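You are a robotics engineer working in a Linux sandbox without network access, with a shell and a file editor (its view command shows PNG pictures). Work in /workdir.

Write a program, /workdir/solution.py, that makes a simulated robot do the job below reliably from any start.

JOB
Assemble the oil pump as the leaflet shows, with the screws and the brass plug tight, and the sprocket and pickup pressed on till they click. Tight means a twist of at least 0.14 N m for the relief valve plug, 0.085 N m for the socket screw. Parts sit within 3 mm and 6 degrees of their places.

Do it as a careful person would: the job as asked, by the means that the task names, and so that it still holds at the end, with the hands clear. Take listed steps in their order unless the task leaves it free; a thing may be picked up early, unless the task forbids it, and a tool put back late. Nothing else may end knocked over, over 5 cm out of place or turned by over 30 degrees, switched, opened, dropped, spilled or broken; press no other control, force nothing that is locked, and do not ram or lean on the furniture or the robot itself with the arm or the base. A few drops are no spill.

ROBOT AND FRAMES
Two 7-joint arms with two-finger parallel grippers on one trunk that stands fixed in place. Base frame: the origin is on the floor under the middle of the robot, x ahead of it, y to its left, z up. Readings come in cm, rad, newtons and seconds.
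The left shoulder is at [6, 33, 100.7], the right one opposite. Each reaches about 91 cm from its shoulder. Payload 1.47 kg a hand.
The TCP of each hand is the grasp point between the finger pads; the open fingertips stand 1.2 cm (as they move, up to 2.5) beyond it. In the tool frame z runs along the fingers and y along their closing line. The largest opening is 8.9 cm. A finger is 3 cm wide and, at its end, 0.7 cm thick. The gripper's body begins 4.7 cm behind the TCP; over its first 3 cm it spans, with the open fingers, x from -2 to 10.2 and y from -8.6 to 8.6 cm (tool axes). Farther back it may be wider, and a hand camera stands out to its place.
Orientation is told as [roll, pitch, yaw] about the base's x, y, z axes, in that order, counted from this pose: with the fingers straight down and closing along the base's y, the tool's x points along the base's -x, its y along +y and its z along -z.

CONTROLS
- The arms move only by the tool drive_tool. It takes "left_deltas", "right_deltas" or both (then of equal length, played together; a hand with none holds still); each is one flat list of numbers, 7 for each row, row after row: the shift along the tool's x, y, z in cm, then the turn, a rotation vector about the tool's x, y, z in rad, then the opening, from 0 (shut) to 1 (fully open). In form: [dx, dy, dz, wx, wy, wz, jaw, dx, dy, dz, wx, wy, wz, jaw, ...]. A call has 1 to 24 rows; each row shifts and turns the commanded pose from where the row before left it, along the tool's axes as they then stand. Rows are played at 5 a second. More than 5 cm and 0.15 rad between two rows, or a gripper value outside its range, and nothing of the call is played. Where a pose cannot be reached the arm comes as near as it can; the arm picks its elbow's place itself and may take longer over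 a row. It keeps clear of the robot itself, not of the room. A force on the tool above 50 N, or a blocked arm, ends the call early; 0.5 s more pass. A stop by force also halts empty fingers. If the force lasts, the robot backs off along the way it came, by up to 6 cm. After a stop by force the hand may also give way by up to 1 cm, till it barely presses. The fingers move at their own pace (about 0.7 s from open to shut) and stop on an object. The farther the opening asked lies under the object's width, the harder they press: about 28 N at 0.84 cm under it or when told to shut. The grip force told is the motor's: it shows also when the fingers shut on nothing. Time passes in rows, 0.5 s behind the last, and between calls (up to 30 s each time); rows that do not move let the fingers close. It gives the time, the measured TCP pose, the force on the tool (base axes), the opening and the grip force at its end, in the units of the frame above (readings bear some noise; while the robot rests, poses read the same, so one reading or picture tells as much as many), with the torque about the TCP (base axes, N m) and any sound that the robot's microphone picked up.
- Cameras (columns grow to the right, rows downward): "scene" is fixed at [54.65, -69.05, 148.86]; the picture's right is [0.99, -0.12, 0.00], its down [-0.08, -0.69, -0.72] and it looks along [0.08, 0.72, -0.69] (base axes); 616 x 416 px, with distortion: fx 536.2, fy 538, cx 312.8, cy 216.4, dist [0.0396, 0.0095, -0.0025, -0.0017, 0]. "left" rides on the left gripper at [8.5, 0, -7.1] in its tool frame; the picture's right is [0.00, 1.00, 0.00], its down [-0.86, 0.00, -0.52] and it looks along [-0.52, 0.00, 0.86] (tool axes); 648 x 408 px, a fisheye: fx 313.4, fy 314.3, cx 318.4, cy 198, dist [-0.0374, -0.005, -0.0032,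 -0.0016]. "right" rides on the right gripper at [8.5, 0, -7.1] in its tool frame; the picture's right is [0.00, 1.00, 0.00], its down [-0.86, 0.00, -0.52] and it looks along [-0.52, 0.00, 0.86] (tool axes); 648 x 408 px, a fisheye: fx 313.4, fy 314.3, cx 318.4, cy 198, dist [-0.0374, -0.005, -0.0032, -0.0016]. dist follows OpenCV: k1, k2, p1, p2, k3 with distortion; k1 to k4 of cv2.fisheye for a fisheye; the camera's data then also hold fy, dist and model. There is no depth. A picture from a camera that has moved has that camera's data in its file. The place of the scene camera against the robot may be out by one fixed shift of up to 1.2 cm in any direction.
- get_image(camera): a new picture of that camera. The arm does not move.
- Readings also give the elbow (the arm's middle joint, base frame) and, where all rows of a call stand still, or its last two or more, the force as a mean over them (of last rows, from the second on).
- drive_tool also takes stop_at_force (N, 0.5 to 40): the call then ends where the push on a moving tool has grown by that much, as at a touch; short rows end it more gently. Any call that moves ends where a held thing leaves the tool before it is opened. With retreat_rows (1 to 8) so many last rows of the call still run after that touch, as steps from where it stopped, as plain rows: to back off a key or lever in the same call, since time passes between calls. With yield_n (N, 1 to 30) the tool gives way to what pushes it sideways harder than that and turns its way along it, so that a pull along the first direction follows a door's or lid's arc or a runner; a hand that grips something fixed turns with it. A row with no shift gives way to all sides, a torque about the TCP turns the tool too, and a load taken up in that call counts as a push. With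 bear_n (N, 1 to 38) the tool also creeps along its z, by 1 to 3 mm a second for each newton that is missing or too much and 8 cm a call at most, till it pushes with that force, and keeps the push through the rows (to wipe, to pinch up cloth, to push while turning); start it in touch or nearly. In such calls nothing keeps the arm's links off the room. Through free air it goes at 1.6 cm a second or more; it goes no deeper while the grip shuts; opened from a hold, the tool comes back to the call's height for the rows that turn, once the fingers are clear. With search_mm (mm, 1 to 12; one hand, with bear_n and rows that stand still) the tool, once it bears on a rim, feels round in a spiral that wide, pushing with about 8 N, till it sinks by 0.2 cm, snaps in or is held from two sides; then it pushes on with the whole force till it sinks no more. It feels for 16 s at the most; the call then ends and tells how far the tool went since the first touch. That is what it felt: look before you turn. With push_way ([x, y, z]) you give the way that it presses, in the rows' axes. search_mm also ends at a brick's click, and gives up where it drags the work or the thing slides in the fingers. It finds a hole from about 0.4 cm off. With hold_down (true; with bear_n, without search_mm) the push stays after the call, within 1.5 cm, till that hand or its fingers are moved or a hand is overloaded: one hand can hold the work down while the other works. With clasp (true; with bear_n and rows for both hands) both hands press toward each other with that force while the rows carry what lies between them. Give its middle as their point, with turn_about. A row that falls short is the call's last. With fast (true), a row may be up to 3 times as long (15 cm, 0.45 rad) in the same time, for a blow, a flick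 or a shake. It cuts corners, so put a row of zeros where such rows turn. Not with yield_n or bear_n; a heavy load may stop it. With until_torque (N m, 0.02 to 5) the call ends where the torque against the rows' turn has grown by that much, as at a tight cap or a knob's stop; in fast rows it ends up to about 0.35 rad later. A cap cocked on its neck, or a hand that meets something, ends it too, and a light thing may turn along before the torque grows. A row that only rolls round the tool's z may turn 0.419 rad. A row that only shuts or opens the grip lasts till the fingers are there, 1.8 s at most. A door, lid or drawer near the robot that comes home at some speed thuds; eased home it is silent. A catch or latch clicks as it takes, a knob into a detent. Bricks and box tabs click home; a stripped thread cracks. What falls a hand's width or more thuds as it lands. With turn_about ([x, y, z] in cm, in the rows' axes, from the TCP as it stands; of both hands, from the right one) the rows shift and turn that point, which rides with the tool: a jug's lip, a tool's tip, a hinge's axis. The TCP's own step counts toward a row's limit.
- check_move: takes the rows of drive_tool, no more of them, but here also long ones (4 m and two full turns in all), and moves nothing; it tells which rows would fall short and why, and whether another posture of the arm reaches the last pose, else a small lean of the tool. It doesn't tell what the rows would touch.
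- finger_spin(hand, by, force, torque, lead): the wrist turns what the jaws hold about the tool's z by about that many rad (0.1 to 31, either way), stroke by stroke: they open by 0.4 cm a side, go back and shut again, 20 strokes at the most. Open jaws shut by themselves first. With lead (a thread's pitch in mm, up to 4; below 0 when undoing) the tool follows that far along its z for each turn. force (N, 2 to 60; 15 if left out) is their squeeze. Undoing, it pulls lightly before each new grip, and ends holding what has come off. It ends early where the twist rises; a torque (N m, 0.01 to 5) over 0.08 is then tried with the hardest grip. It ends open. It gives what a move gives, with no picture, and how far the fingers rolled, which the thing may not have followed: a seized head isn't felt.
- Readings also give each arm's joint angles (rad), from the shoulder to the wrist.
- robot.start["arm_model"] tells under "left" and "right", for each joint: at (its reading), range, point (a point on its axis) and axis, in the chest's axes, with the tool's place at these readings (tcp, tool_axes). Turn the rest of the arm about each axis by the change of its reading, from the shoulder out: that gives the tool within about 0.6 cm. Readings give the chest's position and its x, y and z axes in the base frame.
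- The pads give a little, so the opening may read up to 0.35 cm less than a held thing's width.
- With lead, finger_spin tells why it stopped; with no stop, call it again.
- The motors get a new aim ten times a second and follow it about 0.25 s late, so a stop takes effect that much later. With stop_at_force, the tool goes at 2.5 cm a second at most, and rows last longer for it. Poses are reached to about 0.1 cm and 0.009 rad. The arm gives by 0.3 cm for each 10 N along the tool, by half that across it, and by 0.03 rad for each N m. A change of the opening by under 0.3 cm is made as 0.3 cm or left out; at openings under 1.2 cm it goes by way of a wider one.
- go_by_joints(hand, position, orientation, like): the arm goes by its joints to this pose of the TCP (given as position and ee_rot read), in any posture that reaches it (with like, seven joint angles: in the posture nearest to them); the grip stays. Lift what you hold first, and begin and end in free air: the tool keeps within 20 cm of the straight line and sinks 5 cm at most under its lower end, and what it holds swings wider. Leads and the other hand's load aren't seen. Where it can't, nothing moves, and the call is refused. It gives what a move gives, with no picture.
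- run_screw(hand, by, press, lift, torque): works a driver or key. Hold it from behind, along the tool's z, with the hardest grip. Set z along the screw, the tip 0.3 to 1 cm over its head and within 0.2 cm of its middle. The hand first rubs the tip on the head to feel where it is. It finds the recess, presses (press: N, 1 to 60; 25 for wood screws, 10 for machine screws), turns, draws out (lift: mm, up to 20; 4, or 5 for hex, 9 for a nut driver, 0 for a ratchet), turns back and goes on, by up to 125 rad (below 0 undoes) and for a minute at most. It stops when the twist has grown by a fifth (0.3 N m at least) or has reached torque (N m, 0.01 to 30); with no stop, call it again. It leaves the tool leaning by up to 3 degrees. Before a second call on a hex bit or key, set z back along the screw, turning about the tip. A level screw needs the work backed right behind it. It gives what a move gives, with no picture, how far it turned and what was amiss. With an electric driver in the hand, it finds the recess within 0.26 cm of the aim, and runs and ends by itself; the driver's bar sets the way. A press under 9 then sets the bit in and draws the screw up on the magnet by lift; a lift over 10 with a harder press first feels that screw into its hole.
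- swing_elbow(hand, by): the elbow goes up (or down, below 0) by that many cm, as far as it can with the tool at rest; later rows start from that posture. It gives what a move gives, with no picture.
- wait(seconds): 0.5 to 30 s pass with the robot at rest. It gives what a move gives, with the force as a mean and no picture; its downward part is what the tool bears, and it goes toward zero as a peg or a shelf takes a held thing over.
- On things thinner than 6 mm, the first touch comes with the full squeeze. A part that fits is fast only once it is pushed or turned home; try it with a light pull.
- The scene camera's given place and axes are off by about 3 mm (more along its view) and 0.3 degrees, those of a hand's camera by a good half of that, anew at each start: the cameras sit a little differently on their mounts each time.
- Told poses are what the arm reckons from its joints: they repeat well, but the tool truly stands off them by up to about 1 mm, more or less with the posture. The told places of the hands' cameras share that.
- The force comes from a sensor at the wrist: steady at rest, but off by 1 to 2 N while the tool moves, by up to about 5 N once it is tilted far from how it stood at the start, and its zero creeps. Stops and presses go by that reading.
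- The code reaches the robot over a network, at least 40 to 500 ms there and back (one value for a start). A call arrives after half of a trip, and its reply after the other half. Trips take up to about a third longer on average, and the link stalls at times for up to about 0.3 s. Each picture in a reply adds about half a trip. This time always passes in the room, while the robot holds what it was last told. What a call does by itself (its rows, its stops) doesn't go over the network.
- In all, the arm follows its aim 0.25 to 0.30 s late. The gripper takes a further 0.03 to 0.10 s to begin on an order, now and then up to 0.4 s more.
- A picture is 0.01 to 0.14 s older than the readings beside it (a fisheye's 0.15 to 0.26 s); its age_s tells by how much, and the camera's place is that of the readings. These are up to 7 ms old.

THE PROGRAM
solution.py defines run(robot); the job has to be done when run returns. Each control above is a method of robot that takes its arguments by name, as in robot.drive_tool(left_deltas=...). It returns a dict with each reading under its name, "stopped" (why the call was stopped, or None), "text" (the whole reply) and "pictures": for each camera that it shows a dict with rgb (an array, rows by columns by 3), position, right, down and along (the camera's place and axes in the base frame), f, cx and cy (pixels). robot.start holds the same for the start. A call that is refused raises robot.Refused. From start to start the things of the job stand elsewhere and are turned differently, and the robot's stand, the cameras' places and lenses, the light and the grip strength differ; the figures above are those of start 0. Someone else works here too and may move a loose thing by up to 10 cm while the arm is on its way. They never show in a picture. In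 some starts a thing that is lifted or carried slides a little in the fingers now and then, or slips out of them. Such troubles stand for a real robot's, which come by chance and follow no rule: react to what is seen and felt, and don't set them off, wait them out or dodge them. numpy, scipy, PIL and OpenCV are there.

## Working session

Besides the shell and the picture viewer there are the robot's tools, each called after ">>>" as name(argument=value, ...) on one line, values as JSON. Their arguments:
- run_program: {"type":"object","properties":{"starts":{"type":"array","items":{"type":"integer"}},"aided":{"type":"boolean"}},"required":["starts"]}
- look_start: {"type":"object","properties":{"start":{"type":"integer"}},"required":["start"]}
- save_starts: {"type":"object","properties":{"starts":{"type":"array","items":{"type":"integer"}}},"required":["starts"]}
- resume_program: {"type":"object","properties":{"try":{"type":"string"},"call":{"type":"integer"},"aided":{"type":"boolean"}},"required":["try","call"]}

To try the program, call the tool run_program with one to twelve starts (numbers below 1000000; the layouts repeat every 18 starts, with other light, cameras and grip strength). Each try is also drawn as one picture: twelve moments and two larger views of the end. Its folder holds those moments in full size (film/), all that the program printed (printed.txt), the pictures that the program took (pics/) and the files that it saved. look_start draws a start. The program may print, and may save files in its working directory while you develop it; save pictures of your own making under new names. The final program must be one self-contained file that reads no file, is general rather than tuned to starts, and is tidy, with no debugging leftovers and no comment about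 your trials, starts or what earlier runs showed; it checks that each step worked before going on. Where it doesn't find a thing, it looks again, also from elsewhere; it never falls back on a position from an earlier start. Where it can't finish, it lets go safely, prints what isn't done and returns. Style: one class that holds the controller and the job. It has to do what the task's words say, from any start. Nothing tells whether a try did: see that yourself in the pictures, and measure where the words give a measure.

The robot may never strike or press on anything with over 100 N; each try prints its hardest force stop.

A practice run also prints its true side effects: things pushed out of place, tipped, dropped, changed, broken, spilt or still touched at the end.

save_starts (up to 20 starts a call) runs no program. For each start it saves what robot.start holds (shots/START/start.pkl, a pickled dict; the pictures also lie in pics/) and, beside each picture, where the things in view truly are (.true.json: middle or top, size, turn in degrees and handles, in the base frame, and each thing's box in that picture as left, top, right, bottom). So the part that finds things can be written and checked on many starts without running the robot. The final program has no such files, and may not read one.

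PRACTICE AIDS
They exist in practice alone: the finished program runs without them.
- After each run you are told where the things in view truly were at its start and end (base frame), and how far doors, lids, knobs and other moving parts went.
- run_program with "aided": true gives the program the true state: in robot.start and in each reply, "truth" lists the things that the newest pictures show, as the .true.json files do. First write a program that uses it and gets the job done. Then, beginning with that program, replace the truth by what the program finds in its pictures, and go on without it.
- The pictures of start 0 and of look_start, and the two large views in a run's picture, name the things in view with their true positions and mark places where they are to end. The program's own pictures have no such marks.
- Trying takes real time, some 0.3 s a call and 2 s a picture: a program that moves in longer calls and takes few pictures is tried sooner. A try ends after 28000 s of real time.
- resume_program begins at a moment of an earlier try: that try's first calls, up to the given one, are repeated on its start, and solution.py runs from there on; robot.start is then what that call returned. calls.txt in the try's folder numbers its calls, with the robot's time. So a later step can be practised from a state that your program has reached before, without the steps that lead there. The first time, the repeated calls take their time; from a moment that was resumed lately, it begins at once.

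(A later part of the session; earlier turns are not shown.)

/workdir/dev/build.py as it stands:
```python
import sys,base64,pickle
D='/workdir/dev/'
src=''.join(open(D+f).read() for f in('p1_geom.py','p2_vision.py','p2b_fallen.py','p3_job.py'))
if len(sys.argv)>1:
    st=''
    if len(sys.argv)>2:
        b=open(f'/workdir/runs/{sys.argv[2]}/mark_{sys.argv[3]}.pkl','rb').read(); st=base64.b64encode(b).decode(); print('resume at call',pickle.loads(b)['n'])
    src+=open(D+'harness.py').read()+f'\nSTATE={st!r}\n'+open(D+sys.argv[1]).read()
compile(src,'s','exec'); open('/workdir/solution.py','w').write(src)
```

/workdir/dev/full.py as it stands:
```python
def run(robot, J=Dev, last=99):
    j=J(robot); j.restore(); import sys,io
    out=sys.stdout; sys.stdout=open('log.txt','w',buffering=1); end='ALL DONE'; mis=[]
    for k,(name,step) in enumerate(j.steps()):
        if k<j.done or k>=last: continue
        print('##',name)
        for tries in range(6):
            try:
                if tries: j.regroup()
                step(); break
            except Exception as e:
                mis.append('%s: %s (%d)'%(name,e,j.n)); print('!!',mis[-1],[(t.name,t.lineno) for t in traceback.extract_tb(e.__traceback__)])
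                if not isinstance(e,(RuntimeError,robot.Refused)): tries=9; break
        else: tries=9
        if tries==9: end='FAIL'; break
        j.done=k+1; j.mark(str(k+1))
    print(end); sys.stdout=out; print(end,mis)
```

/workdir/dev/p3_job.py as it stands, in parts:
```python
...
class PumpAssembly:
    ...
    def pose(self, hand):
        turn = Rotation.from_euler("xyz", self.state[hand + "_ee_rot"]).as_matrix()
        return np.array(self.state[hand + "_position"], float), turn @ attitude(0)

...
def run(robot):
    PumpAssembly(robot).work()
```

```bash
cd /workdir/runs && cat > ../dev/lg.sh <<'EOF'
#!/bin/bash
# lg.sh run "step" max skip [keep]
grep -v "${5:-match\[\|^      \[.*touch\|== mark\|MOVED\|    plan }" /workdir/runs/$1*/log.txt | sed 's/  */ /g; s/the commanded pose.*//; s/\[(.run.*//' | cut -c1-${W:-140} | awk -v n="## $2" -v m=${3:-40} -v s=${4:-0} '/^## /{on=(index($0,n)==1)} on{c++; if(c<=m&&c>s)print}'
EOF
chmod +x ../dev/lg.sh; ../dev/lg.sh 030_start109 "fit the spindle" 40; ../dev/lg.sh 030_start109 "fit dowel 1" 14; grep -m1 "fell short" 030_start109/log.txt | cut -c1-300; ../dev/lg.sh 030_start109 "fit the drive" 14
```

```text
## fit the spindle
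 grip left spindle 1.2 [0.35 0.35 0.51] [-1.03 -0. 4.84]
 true[78 138s] spindle [-0.05 0.01 0.03] tilt 2 w 1.2 F 27.9
 [81 143s] drive_tool stopped in row 6 (left hand): the held thing left the tool 
!! fit the spindle: the spindle slipped out of the left hand (81) 
 round[110] spindle [59.59 5.11 75. ] 0.78 [56.88 10.13 74.57] tilt 90 TRUE ([56.9, 10.0, 74.6], 90)
 round[120] spindle [56.88 10.13 74.57] 0.80 [56.89 10.08 74.57] tilt 90 TRUE ([56.9, 10.0, 74.6], 90)
 plan_pick left aside -1.7 pitch 0 [0. 0. 2.] open 4.1 False 13s
 grip left spindle 3.08 [-0.13 -0.19 0.72] [0.35 1.45 2.07]
 true[128 242s] spindle [ 0.06 -0.05 -0.14] tilt 90 w 3.08 F 28.2
 true[131 252s] spindle [ 0.05 0.04 -0.08] tilt 86 w 3.08 F 28.1
 true[132 254s] spindle [ 0. -0.02 -0.14] tilt 95 w 3.08 F 27.8
 laid [52.7 8. 74.89] pitch -18
 round[147] spindle [52.7 8. 75. ] 0.89 [52.75 8.1 74.53] tilt 90 TRUE ([52.8, 8.1, 74.6], 90)
 round[157] spindle [52.75 8.1 74.53] 0.81 [52.75 8.22 74.57] tilt 90 TRUE ([52.8, 8.1, 74.6], 90)
 plan_pick left aside 0.5 pitch 72 [-1.05 0. 2.04] open 2.1 True 17s
 grip left spindle 2.07 [0. 0.25 0.08] None
!! fit the spindle: the left hand did not get hold of the spindle (166) 
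 round[195] spindle [52.75 8.22 75. ] 0.78 [59.17 9.64 74.57] tilt 90 TRUE ([59.2, 9.5, 74.6], 90)
 round[205] spindle [59.17 9.64 74.57] 0.70 [59.08 9.63 74.57] tilt 90 TRUE ([59.2, 9.5, 74.6], 90)
 plan_pick left aside -2.4 pitch -18 [0.7 0. 2.19] open 2.1 True 13s
 grip left spindle 1.15 [0.02 0.43 0.61] [-1.71 0.01 3.3 ]
 true[214 438s] spindle [-0.11 -0.08 -0.01] tilt 90 w 1.15 F 27.7
 true[217 447s] spindle [-0.15 -0.1 0.02] tilt 176 w 1.15 F 28.5
 press 4 0.14 1.67 -> 1.69 [0.6 0. 1.5]
 press 4 0.14 1.68 -> 1.66 [0.5 0. 0.5]
 inserted pin rack 0.43 of 0.35 calls 16 [-0.01 -0.17]
 round[244] spindle [58.93 14.54 75. ] 0.54 [58.97 14.56 76.24] tilt 180 TRUE ([59.0, 14.5, 76.2], 180)
 round[254] spindle [58.97 14.56 76.24] 0.55 [58.93 14.57 76.24] tilt 0 TRUE ([59.0, 14.5, 76.2], 180)
 grip left spindle 1.2 [0.09 0.17 0.47] [-1.09 -0. 4.79]
 true[265 521s] spindle [ 0.01 0.07 -0.1 ] tilt 178 w 1.2 F 27.5
 inserted housing 0.88 of 0.80 calls 7 [ 0.01 -0.01]
 excess -0.02
## fit dowel 1
 grip left dowel 0.81 [0.34 0.04 0.3 ] [-0.88 -0. 3.99]
 true[386 684s] dowel [-0.01 0.05 0.03] tilt 2 w 0.81 F 28.0
!! fit dowel 1: the left arm fell short of its aim (389) 
 true[397 708s] dowel [-0.05 0.05 -0.01] tilt 32 w 0.81 F 27.5
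 true[400 713s] dowel [-0.03 0. -0. ] tilt 1 w 0.81 F 27.9
 inserted pin rack 0.70 of 0.75 calls 10 [0.05 0. ]
 grip left dowel 0.81 [0.47 0.02 0.14] [-0.85 -0. 4.01]
 true[427 747s] dowel [-0.03 0. 0.03] tilt 0 w 0.81 F 27.8
!! fit dowel 1: the left arm fell short of its aim (430) 
 true[438 769s] dowel [-0.01 0.01 0.06] tilt 31 w 0.81 F 28.4
 true[441 774s] dowel [-0.04 0.05 0. ] tilt 1 w 0.81 F 28.0
 inserted pin rack 0.72 of 0.75 calls 5 [ 0.07 -0.02]
 grip left dowel 0.81 [0.41 0.01 0.25] [-0.83 -0. 4.02]
!! fit dowel 1: the left arm fell short of its aim (389) [('run', 1807), ('fit_dowel', 1482), ('insert', 1779), ('insert', 1382), ('approach', 855), ('travel', 701)]
## fit the drive gear
 grip left drive gear 1.2 [0.65 0.59 0.42] [ 0.03 -0.02 7.53]
 true[345 632s] drive gear [-0.04 0.02 0.04] tilt 1 w 1.2 F 27.5
 inspect [ 0.05 -0.08 7.56] [ 0.02 -0.06 0.02] [ 0. -0. 0.01]
 press 9 0.14 0.96 -> 0.56 [ 0.3 0.3 -1.2]
 inserted housing 2.04 of 2.10 calls 10 [ 0.01 -0. ]
 press 12 0.0 7.42 -> 7.42 [0.1 0. 0.9]
 excess 0.02
```

```bash
cd /workdir/runs && ../dev/lg.sh 030_start105 "set screw 4" 20; W=330 ../dev/lg.sh 030_start105 "tighten" 75 0 "== mark\|^      \[.*touch\|    plan " | awk '/^ stroke/{printf "%s",$0; next} {print}' | cut -c1-600;  grep "fell short" 030_start105/log.txt | head -1 | cut -c1-300
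```

```text
## set screw 4
 grip right screw 0.99 [ 0.26 0.05 -0.79] [ 0.8 -0.01 4.12]
 true[535 846s] screw [-0. -0.02 -0.03] tilt 3 w 0.99 F 27.9
 [537 849s] drive_tool stopped in row 4 (right hand): the held thing left the tool 
!! set screw 4: the screw slipped out of the right hand (537) 
 round[556] screw [ 58.09 -29. 75. ] 0.45 [ 58.8 -28.82 76.08] tilt 16 TRUE ([58.8, -28.8, 75.8], 10)
 round[566] screw [ 58.8 -28.82 76.08] 0.58 [ 58.8 -28.79 76.08] tilt 17 TRUE ([58.8, -28.8, 75.8], 10)
 grip right screw 0.91 [ 1.07 -0.21 0.23] [0.78 0. 4.1 ]
 true[581 918s] screw [-0.08 -0.03 0.02] tilt 4 w 0.91 F 28.1
 true[590 930s] screw [-0.46 -0.01 0.19] tilt 0 w 0.87 F 27.7
 [590 930s] drive_tool stopped in row 8 (right hand): the force on the tool passed its limit at 50 N (the readings are from after the stop) 
 inserted housing 0.74 of 0.85 calls 7 [0.05 0.04]
 excess 0.05
## tighten the screws
 match[601] key block 1.0 [ 75.49 -26.54 73.96 0.01] 1.00 1.46
 grip right key 1.6 [ 0.18 -0.11 -0.91] [-0.04 -0.02 10.54]
 gauge [ 0. 0. -0.02]
 inspect [-0.05 -0.05 10.52] [-0.01 -0.04 0. ] [0. 0. 0.]
 match[619] housing 1.0 [59.74 -1.18 73.91 4.66] 0.77 1.10
 stroke [4.3 2.45 5.25] stroke [4.3 2.51 5.02] stroke [4.27 2.58 4.92] stroke [4.08 2.55 5.3 ] stroke [4.28 2.42 5.15] stroke [4.24 2.64 5.29] stroke [4.01 2.5 5.28] stroke [4.56 2.54 5.26] gauge [ 0. 0. -0.02]
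 inspect [-0.02 -0.15 10.51] [ 0.03 -0.1 0. ] [0. 0. 0.]
 match[662] housing 1.0 [59.72 -1.18 73.94 4.66] 0.83 1.16
 stroke [4.3 2.39 4.9 ] stroke [4.28 2.6 4.83] stroke [4.28 2.37 4.83] stroke [4.31 2.55 4.74] stroke [4.34 2.39 4.95] stroke [4.32 2.41 4.92] stroke [4.28 2.39 4.94] stroke [4.31 2.42 5.13] stroke [4.33 2.46 5.12] gauge [-0. -0. 0.19]
 inspect [ 0.01 -0.24 10.69] [ 0.02 -0.09 0. ] [0. 0. 0.]
 match[708] housing 1.0 [59.7 -1.19 73.94 4.66] 0.77 1.11
 stroke [4.35 2.37 4.67] stroke [4.24 2.67 4.6 ] stroke [4.21 2.44 4.96] stroke [4.1 2.55 4.96] stroke [4.27 2.48 4.95] stroke [4.34 2.68 4.95] stroke [4.14 2.5 4.93]!! tighten the screws: a screw does not get tight (736) 
 match[741] housing 1.0 [59.7 -1.17 73.93 4.65] 0.62 0.84
 match[744] sprocket 1.0 [82.57 -6.94 73.97 0.1 ] 0.32 0.42
 match[744] sprocket 11.0 [91.6 -1.53 73.97 0.35] 0.41 0.55
 match[747] sprocket 1.0 [82.79 -7.56 73.97 0.28] 0.23 0.33
 match[747] sprocket 11.0 [90.12 0.74 73.97 -0.06] 0.37 0.50
!! tighten the screws: the right arm fell short of its aim (748) 
 match[753] housing 1.0 [59.7 -1.18 73.94 4.65] 0.60 0.84
 match[753] housing 11.0 [59.7 -1.18 73.95 4.65] 0.61 0.86
 match[756] sprocket 1.0 [82.6 -6.83 73.97 0.1 ] 0.32 0.43
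 match[756] sprocket 11.0 [91.62 -1.5 73.97 0.34] 0.41 0.56
 match[759] sprocket 1.0 [82.51 -8.02 73.97 0.2 ] 0.15 0.24
 match[759] sprocket 11.0 [93.59 1.68 73.97 0.23] 0.35 0.49
!! tighten the screws: the right arm fell short of its aim (760) 
 match[765] housing 1.0 [59.7 -1.19 73.96 4.65] 0.60 0.84
 match[768] sprocket 1.0 [82.46 -7.6 73.97 0.24] 0.26 0.38
 match[768] sprocket 11.0 [91.57 -1.45 73.97 0.31] 0.48 0.64
 match[771] sprocket 1.0 [82.84 -7.43 73.97 0.16] 0.22 0.32
 match[771] sprocket 11.0 [91.39 -1.37 73.97 0.29] 0.42 0.58
!! tighten the screws: the right arm fell short of its aim (772) 
 match[777] housing 1.0 [59.69 -1.17 73.93 4.65] 0.54 0.77
 match[777] housing 11.0 [59.69 -1.17 73.93 4.65] 0.54 0.78
 match[780] sprocket 1.0 [82.3 -7.1 73.97 0.19] 0.26 0.37
 match[780] sprocket 11.0 [91.59 -1.49 73.97 0.3 ] 0.45 0.60
 match[783] sprocket 1.0 [82.79 -6.88 73.97 0.22] 0.37 0.47
 match[783] sprocket 11.0 [91.37 -1.43 73.97 0.33] 0.39 0.53
!! tighten the screws: the right arm fell short of its aim (784) 
 match[789] housing 1.0 [59.71 -1.16 73.94 4.65] 0.60 0.83
 match[789] housing 11.0 [59.71 -1.16 73.94 4.65] 0.61 0.86
 match[792] sprocket 1.0 [82.28 -7.22 73.97 0.15] 0.26 0.39
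 match[792] sprocket 11.0 [91.34 -1.55 73.97 0.04] 0.42 0.56
 match[795] sprocket 1.0 [82.8 -7.95 73.97 0.29] 0.21 0.30
 match[795] sprocket 11.0 [90.16 0.8 73.97 -0.06] 0.40 0.54
!! tighten the screws: the right arm fell short of its aim (796) 
FAIL
!! tighten the screws: the right arm fell short of its aim (748) [('run', 1806), ('regroup', 1351), ('spot', 845), ('travel', 701)]
```

```bash
cd /workdir/runs && for d in $(grep -l "run_screw" */calls.txt | cut -d/ -f1); do echo "== $d"; grep -i -A2 "run_screw" $d/printed.txt | sed 's/  */ /g' | cut -c1-330 | head -24; done; for s in 104 110 111; do echo "== $s"; W=2000 ../dev/lg.sh 026_start$s "tighten" 60 | grep -v "true\[" | tr '\n' ' ' | sed 's/ stroke//g' | cut -c1-1100; echo; done
```

```text
== 019_start4
 [538 871s] run_screw the bit has found no recess {'turned': 0.0}
clock: 870.7
left_position: [47.88, 29.93, 96.06]
== 020_start4
 [541 866s] run_screw {'turned': 10.367}
que: [-0.05, 0.06, 0.0]
right_grip_width: 1.6
--
 [544 915s] run_screw the bit has found no recess {'turned': 8.796}
 [0.009, 0.025, 1.0] [ 0.1 -0.695 0.552]
 z 89.28 w 1.6 F [0.4, 0.2, -0.4] T [-0.03, 0.05, 0.0]
--
 [555 992s] run_screw {'turned': 11.764}
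 [-0.004, 0.028, 1.112] [-0.479 -0.769 1.582]
 z 90.31 w 1.6 F [0.5, 0.3, -0.7] T [-0.05, 0.09, 0.0]
 [558 1049s] run_screw {'turned': 20.071}
 [-0.013, -0.004, 1.396] [-0.464 -0.354 1.251]
 z 89.98 w 1.6 F [0.3, 0.3, -0.6] T [-0.04, 0.05, 0.01]
 [561 1096s] run_screw {'turned': 8.971}
 [-0.002, 0.016, 1.135] [-0.459 -0.416 1.29 ]
 z 90.02 w 1.6 F [0.5, 0.2, -0.3] T [-0.02, 0.07, 0.01]
== 104
## tighten the screws  grip right key 1.6 [ 0.08 -0.17 0.55] [ 0.02 0.02 10.57]  key [ 0.02 0.02 10.57] [ 0.02 0.13 10.54]  [4.25 2.41 4.95]  [4.25 2.41 4.87]  [4.25 2.4 4.82]  [4.27 2.41 4.72]  [4.24 2.4 4.64]  [4.26 2.41 4.56]  [4.23 2.43 4.47]  [611 1152s] drive_tool stopped in row 17 (right hand): the torque grew by the amount asked   [4.35 2.52 4.42] -0.06 0.00 0.00 0.07 0.08 0.11 0.13 0.14 0.16 twist True 10 z 4.42  [-4.37 -2.59 4.86]  [-4.32 -2.61 4.81]  [-4.36 -2.57 4.73]  [-4.34 -2.57 4.64]  [-4.34 -2.6 4.56]  [-4.35 -2.59 4.49]  [-4.34 -2.6 4.39]  [666 1285s] drive_tool stopped in row 14 (right hand): the torque grew by the amount asked   [-4.32 -2.4 4.38] -0.07 -0.01 0.00 0.00 0.13 0.13 0.15 0.17 twist True 9 z 4.37  [-4.39 2.42 4.95]  [-4.37 2.41 4.9 ]  [-4.39 2.43 4.82]  [-4.35 2.42 4.71]  [703 1371s] drive_tool stopped in row 16 (right hand): the torque grew by the amount asked   [-4.25 2.57 4.7 ]  [-4.37 2.43 4.6 ]  [-4.36 2.43 4.52]  [-4.36 2.45 4.45]  [722 1422s] drive_tool stopped in row 19 (right hand): the torque grew by the amount asked   [-4.16 2.57 4.38] -0.09 

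== 110
## tighten the screws  grip right key 1.61 [-0.34 0.5 -0.33] [ 0.05 0.02 10.55]  key [ 0.05 0.02 10.55] [ 0.07 0.04 10.56]  [4.32 2.37 4.97]  [4.35 2.42 4.86]  [4.32 2.43 4.8 ]  [4.29 2.41 4.72]  [4.31 2.41 4.64]  [4.27 2.41 4.54]  [4.29 2.44 4.46]  [598 990s] drive_tool stopped in row 22 (right hand): the torque grew by the amount asked   [4.28 2.43 4.37] -0.06 0.00 0.00 0.10 0.11 0.12 0.14 0.17 twist True 9 z 4.36  [-4.2 -2.64 4.89]  [-4.44 -2.25 5.24]  [-4.19 -2.63 4.82]  [-4.22 -2.64 4.73]  [-4.46 -2.44 5.08]  [-4.22 -2.63 4.67]  [-4.19 -2.32 5.01]  [-4.47 -2.28 5.02]  [-4.23 -2.61 4.58]  [-4.23 -2.65 4.48]  [-4.27 -2.61 4.39]  [665 1159s] drive_tool stopped in row 22 (right hand): the torque grew by the amount asked   [-4.25 -2.64 4.29] 0.00 -0.01 0.04 0.09 0.09 0.11 0.18 twist True 8 z 4.30  [-4.25 2.36 4.85]  [-4.2 2.39 4.77]  [-4.22 2.4 4.68]  [-4.26 2.38 4.6 ]  [-4.24 2.4 4.51]  [-4.23 2.4 4.46]  [-4.27 2.39 4.35]  [-4.3 2.39 4.25]  [715 1290s] drive_tool stopped in row 19 (right hand): the torque grew by the amount asked   [-4.28 2.59 4.18] -0.06 0.00 0.01 0.01 0.09 0.12 0.

== 111
## tighten the screws  grip right key 1.6 [-0.37 -0.63 0.91] [-0.01 -0.03 10.54]  key [-0.01 -0.03 10.54] [-0.01 -0.03 10.5 ]  [598 919s] drive_tool stopped in row 18 (right hand): the torque grew by the amount asked   [4.97 2.7 4.14]  [602 930s] drive_tool stopped in row 21 (right hand): the torque grew by the amount asked   [4.58 2.58 3.7 ] -0.02 0.01 0.02 0.02 0.02 0.02 0.02 0.02 0.02 0.02 0.02 0.03 0.02 0.03 0.02 0.02 0.03 0.03 0.03 0.02 0.02 twist False 21 z 3.64  [4.27 2.42 2.08]  [4.21 2.34 0.27]  [4.25 2.44 0.08]  [4.23 2.35 0.08]  [4.2 2.37 0.07]  [4.2 2.38 0.07]  [4.2 2.46 0.08]  [4.22 2.45 0.09]  [4.18 2.41 0.07]  [4.12 2.48 0.08]  [4.16 2.42 0.09]  [4.14 2.4 0.09]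  [4.35 2.44 0.09]  [4.21 2.4 0.09]  [4.21 2.43 0.06]  [4.3 2.34 0.07]  [4.2 2.44 0.06]  [4.14 2.41 0.08]  [4.13 2.39 0.09]  [4.23 2.41 0.07]  FAIL tighten the screws: a screw does not get tight (call 719) 
```

```bash
cd /workdir/dev && wc -l p1_geom.py p2_vision.py p2b_fallen.py p3_job.py harness.py full.py build.py && cat p1_geom.py
```

```text
  190 p1_geom.py
  146 p2_vision.py
  136 p2b_fallen.py
 1222 p3_job.py
  101 harness.py
   17 full.py
    9 build.py
 1821 total
"""Assembles the gear oil pump of the leaflet with two arms and their hand cameras.

Lengths are in cm, angles in rad, forces in N. Each thing has a frame on its vertical axis;
a pose is (x, y, z, yaw) of that frame.
"""
from functools import partial
from itertools import product
from types import SimpleNamespace

import cv2
import numpy as np
from scipy.optimize import least_squares
from scipy.spatial.transform import Rotation

PI = np.pi
UP = np.array([0.0, 0.0, 1.0])

# The robot.
SIDE = {"left": 1, "right": -1}
FULL_OPEN = 8.89
MAX_STRETCH = 63.3
WRIST_RANGE = 2.95
PITCHES = np.radians([0, 18, -18, 30, -30, 45, 60, 72])
REST_JOINTS = [0.28, -0.28, -0.13, 2.23, -0.04, 1.19, 0.16]
BENCH_GUESS, BENCH_EDGE = 74.0, 48.0

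# The pump, in the housing's frame: x points at the relief valve tower, z counts from the bench.
FLOOR, DECK, TOWER_TOP, LID = 1.2, 3.4, 5.3, 0.8
SHAFT_TOP, PLUG_TOP, SCREW_TOP = 7.4, 6.75, 5.4
TOPS = {"spindle": 3.3, "idler gear": DECK, "drive gear": SHAFT_TOP, "dowel": 4.8, "plunger": 2.3, "spring": 4.5,
        "plug": PLUG_TOP, "cover": 6.1, "screw": SCREW_TOP, "sprocket": 7.8, "pickup": 10.0}
IDLER_AXIS, DRIVE_AXIS, TOWER_AXIS = (1.62, 0.0), (-1.62, 0.0), (6.6, 0.0)
PICKUP_AXIS = (1.42, -2.1)
DOWEL_HOLES = [(4.4, 0.0), (-4.4, 0.0)]
SCREW_HOLES = [(4.3, 2.5), (-4.3, -2.5), (-4.3, 2.5), (4.3, -2.5)]
TOOTH_PITCH = 2 * PI / 10
PLUG_TWIST, SCREW_TWIST = 0.22, 0.15

# The racks and the key's block, each in its own frame.
HOLE_FLOOR = {"pin rack": 0.7, "screw rack": 0.7, "key block": 0.5}
PIN_RACK = {"spindle": [(-2.5, -4.0)], "dowel": [(-2.5, 0.5), (-2.5, 4.5)], "drive gear": [(2.5, -4.0)],
            "spring": [(2.5, 0.5)], "plunger": [(2.5, 4.5)]}
SCREW_RACK = {"screw": [(-2.6, 5.4), (-2.6, 1.8), (-2.6, -1.8), (-2.6, -5.4)], "plug": [(2.4, 4.8)],
              "pickup": [(2.4, -0.4)]}
RACKS = {"pin rack": PIN_RACK, "screw rack": SCREW_RACK, "key block": {"key": [(0.0, 0.0)]}}
RACK_OF = {part: rack for rack, layout in RACKS.items() for part in layout}
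LOOSE, WHEELS = ("idler gear", "cover", "sprocket"), ("idler gear", "sprocket")
REVERSIBLE = ("spindle", "dowel", "plunger", "spring", "idler gear")

# The shape of each thing, as upright boxes with round corners: (middle, half sides, rounding, bottom, top).
SHAPES = {
    "housing": [((0, 0), (4.7, 2.9), 0.5, 0, DECK), (TOWER_AXIS, (0, 0), 1.3, 0, TOWER_TOP)],
    "cover": [((0, 0), (4.7, 2.9), 0.5, 0, LID), (DRIVE_AXIS, (0, 0), 1.2, 0, 2.7), (PICKUP_AXIS, (0, 0), 1.0, 0, 1.6)],
    "pin rack": [((0, 0), (4.8, 6.8), 0, 0, 1.5)],
    "screw rack": [((0, 0), (4.8, 7.3), 0, 0, 1.5)],
    "key block": [((0, 0), (2.5, 2.5), 0, 0, 4.0)],
    "key": [((0, 0), (0, 0), 0.23, 0, 8.8), ((0, 0), (0, 2.8), 0.8, 8.8, 10.4)],
    **{name: [((0, 0), (0, 0), *step) for step in steps] for name, steps in {
        "spindle": [(0.6, 0, 3.0)], "dowel": [(0.4, 0, 2.4)], "plunger": [(0.6, 0, 1.8)], "spring": [(0.6, 0, 2.2)],
        "idler gear": [(1.92, 0, 2.2)], "drive gear": [(0.6, 0, 7.0), (1.92, 0.8, 3.0)],
        "sprocket": [(1.85, 0, 0.4), (1.15, 0, 1.6)], "screw": [(0.25, 0, 1.7), (0.5, 1.7, 2.2)],
        "plug": [(0.6, 0, 0.7), (1.39, 0.7, 2.1)], "pickup": [(0.6, 0, 4.9), (1.2, 4.9, 5.6), (1.7, 5.6, 6.4)]}.items()}}

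# How each part is gripped: the axis in its frame, the fingertips' height there, and the width between the pads.
GRIPS = {"spindle": ((0, 0), 2.3, 1.2), "dowel": ((0, 0), 1.5, 0.8), "plunger": ((0, 0), 1.1, 1.2),
         "spring": ((0, 0), 1.3, 1.2), "drive gear": ((0, 0), 5.0, 1.2), "plug": ((0, 0), 1.0, 2.4),
         "screw": ((0, 0), 1.65, 0.95), "pickup": ((0, 0), 5.65, 3.4), "key": ((0, 0), 8.1, 1.6),
         "idler gear": ((0, 0), 1.3, 3.7), "sprocket": ((0, 0), 0.6, 2.3), "cover": (DRIVE_AXIS, 1.1, 2.4)}


def tallness(name):
    return max(top for *_, top in SHAPES[name])


def unit(v):
    return v / np.linalg.norm(v, axis=-1, keepdims=True)


def wrap(angle, period=2 * PI):
    return (angle + period / 2) % period - period / 2


def heading(angle):
    return np.stack([np.cos(angle), np.sin(angle)], -1)


def spin(yaw):
    c, s = np.cos(yaw), np.sin(yaw)
    return np.array([[c, -s, 0], [s, c, 0], [0, 0, 1]])


def at(pose, xy, z=0.0):
    """The place of a point that is given in a thing's frame."""
    return pose[:3] + spin(pose[3]) @ np.array([xy[0], xy[1], z])


def attitude(yaw, lean=(0, 0)):
    """The axes of a tool that points down, turned by yaw and then leant towards the vector lean."""
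    return Rotation.from_rotvec([lean[1], -lean[0], 0]).as_matrix() @ spin(yaw) @ np.diag([-1.0, 1.0, -1.0])


def fingertip(width):
    """How far the fingertips stand beyond the TCP at this opening."""
    return np.sqrt(5.5 ** 2 - (width / 2 - 0.9) ** 2) - 3.0


# An outline is an array of edge points. Each row holds the place, the edge's direction, its
# outward normal, and the sign of the change in brightness along that normal (0: any change).

def outline(xy, normals, z, sign):
    n = len(xy)
    normals = np.c_[normals, np.zeros(n)]
    return np.c_[xy, np.full(n, z), np.cross(UP, normals), normals, np.full(n, sign)]


def ring(centre, radius, z, count, sign=0, start=0.0, sweep=2 * PI):
    out = heading(start + (np.arange(count) + 0.5) / count * sweep)
    return outline(np.add(centre, radius * out), out, z, sign)


def polygon(corners, z, gap, margin, sign=0, centre=(0, 0)):
    """The sides of a counterclockwise polygon without their ends."""
    sides = []
    for a, b in zip(corners, np.roll(corners, -1, 0)):
        length, way = np.linalg.norm(b - a), unit(b - a)
        steps = np.linspace(margin, length - margin, max(2, round(length / gap)))
        sides.append(outline(centre + a + steps[:, None] * way, np.tile([way[1], -way[0]], (len(steps), 1)), z, sign))
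    return np.vstack(sides)


def box(half_x, half_y, z, gap=0.6, sign=0):
    return polygon(np.array([[1, 1], [-1, 1], [-1, -1], [1, -1]]) * [half_x, half_y], z, gap, 0.6, sign)


def hexagon(centre, z):
    return polygon(1.386 * heading(np.arange(6) * PI / 3), z, 0.25, 0.2, centre=centre)


def teeth(centre, z, count, flank):
    """Both flanks of each tooth; flank lists (radius, half thickness) from the root outwards."""
    flank = np.array(flank)
    middle, way = (flank[1:] + flank[:-1]) / 2, unit(flank[1:] - flank[:-1])
    edges = []
    for k in range(count):
        turn = spin(2 * PI * k / count)[:2, :2]
        for mirror in ([1, 1], [1, -1]):
            edges.append(outline(centre + middle * mirror @ turn.T, way[:, ::-1] * [-1, 1] * mirror @ turn.T, z, 0))
    return np.vstack(edges)


def gear_teeth(centre, z):
    return teeth(centre, z, 10, [(1.3, 0.22), (1.48, 0.245), (1.66, 0.22), (1.84, 0.13)])


def holes(centres, radius, z, count):
    return np.vstack([ring(centre, radius, z, count, 1) for centre in centres])


def plate(z):
    return np.vstack([box(5.21, 3.41, z), holes(SCREW_HOLES, 0.295, z, 10), holes(DOWEL_HOLES, 0.39, z, 12)])


def cover(z):
    return np.vstack([plate(z + LID), holes([DRIVE_AXIS], 0.6, z + 2.63, 14), holes([PICKUP_AXIS], 0.6, z + 1.53, 14)])


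OUTLINES = {
    "housing": np.vstack([plate(DECK), ring(IDLER_AXIS, 1.947, DECK, 12, 1, -PI / 2, PI),
                          ring(DRIVE_AXIS, 1.947, DECK, 12, 1, PI / 2, PI), holes([TOWER_AXIS], 0.62, TOWER_TOP, 14),
                          ring(TOWER_AXIS, 1.29, TOWER_TOP, 16)]),
    "cover": cover(0.0),
    "idler gear": np.vstack([gear_teeth((0, 0), 2.2), ring((0, 0), 0.6, 2.2, 24, 1)]),
    "sprocket": np.vstack([teeth((0, 0), 0.42, 14, [(1.58, 0.19), (1.78, 0.07)]), ring((0, 0), 0.61, 1.5, 20, 1),
                           ring((0, 0), 1.11, 1.53, 14)]),
    **{name: np.vstack([box(*SHAPES[name][0][1], z, 0.35) for z in (0, tallness(name))]) for name in RACKS},
}

KEY_TIP = np.vstack([[[0, side * 0.215, z, 0, 0, 1, 0, side, 0, 0] for side in (1, -1) for z in np.linspace(0, 0.9, 7)],
                     ring((0, 0), 0.215, 0, 7, 0, PI - 0.7, 1.4)])

# What stands in the racks at the start tells them from each other and shows which way they face.
CONTENTS = {
    "pin rack": np.vstack([ring(PIN_RACK["drive gear"][0], 1.75, 3.7, 20), holes(PIN_RACK["spring"], 0.58, 2.6, 16),
                           holes(PIN_RACK["plunger"], 0.58, 2.3, 16), ring(PIN_RACK["spindle"][0], 0.58, 3.6, 10)]
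                          + [ring(centre, 0.4, 3.0, 8) for centre in PIN_RACK["dowel"]]),
    "screw rack": np.vstack([holes(SCREW_RACK["screw"], 0.5, 2.8, 12), hexagon(SCREW_RACK["plug"][0], 2.8),
                             ring(SCREW_RACK["pickup"][0], 1.66, 7.05, 24)]),
    "key block": box(0.8, 3.55, 10.3, 0.3),
}
SYMMETRY = {"idler gear": TOOTH_PITCH, "sprocket": 2 * PI / 14, "key block": PI}
```

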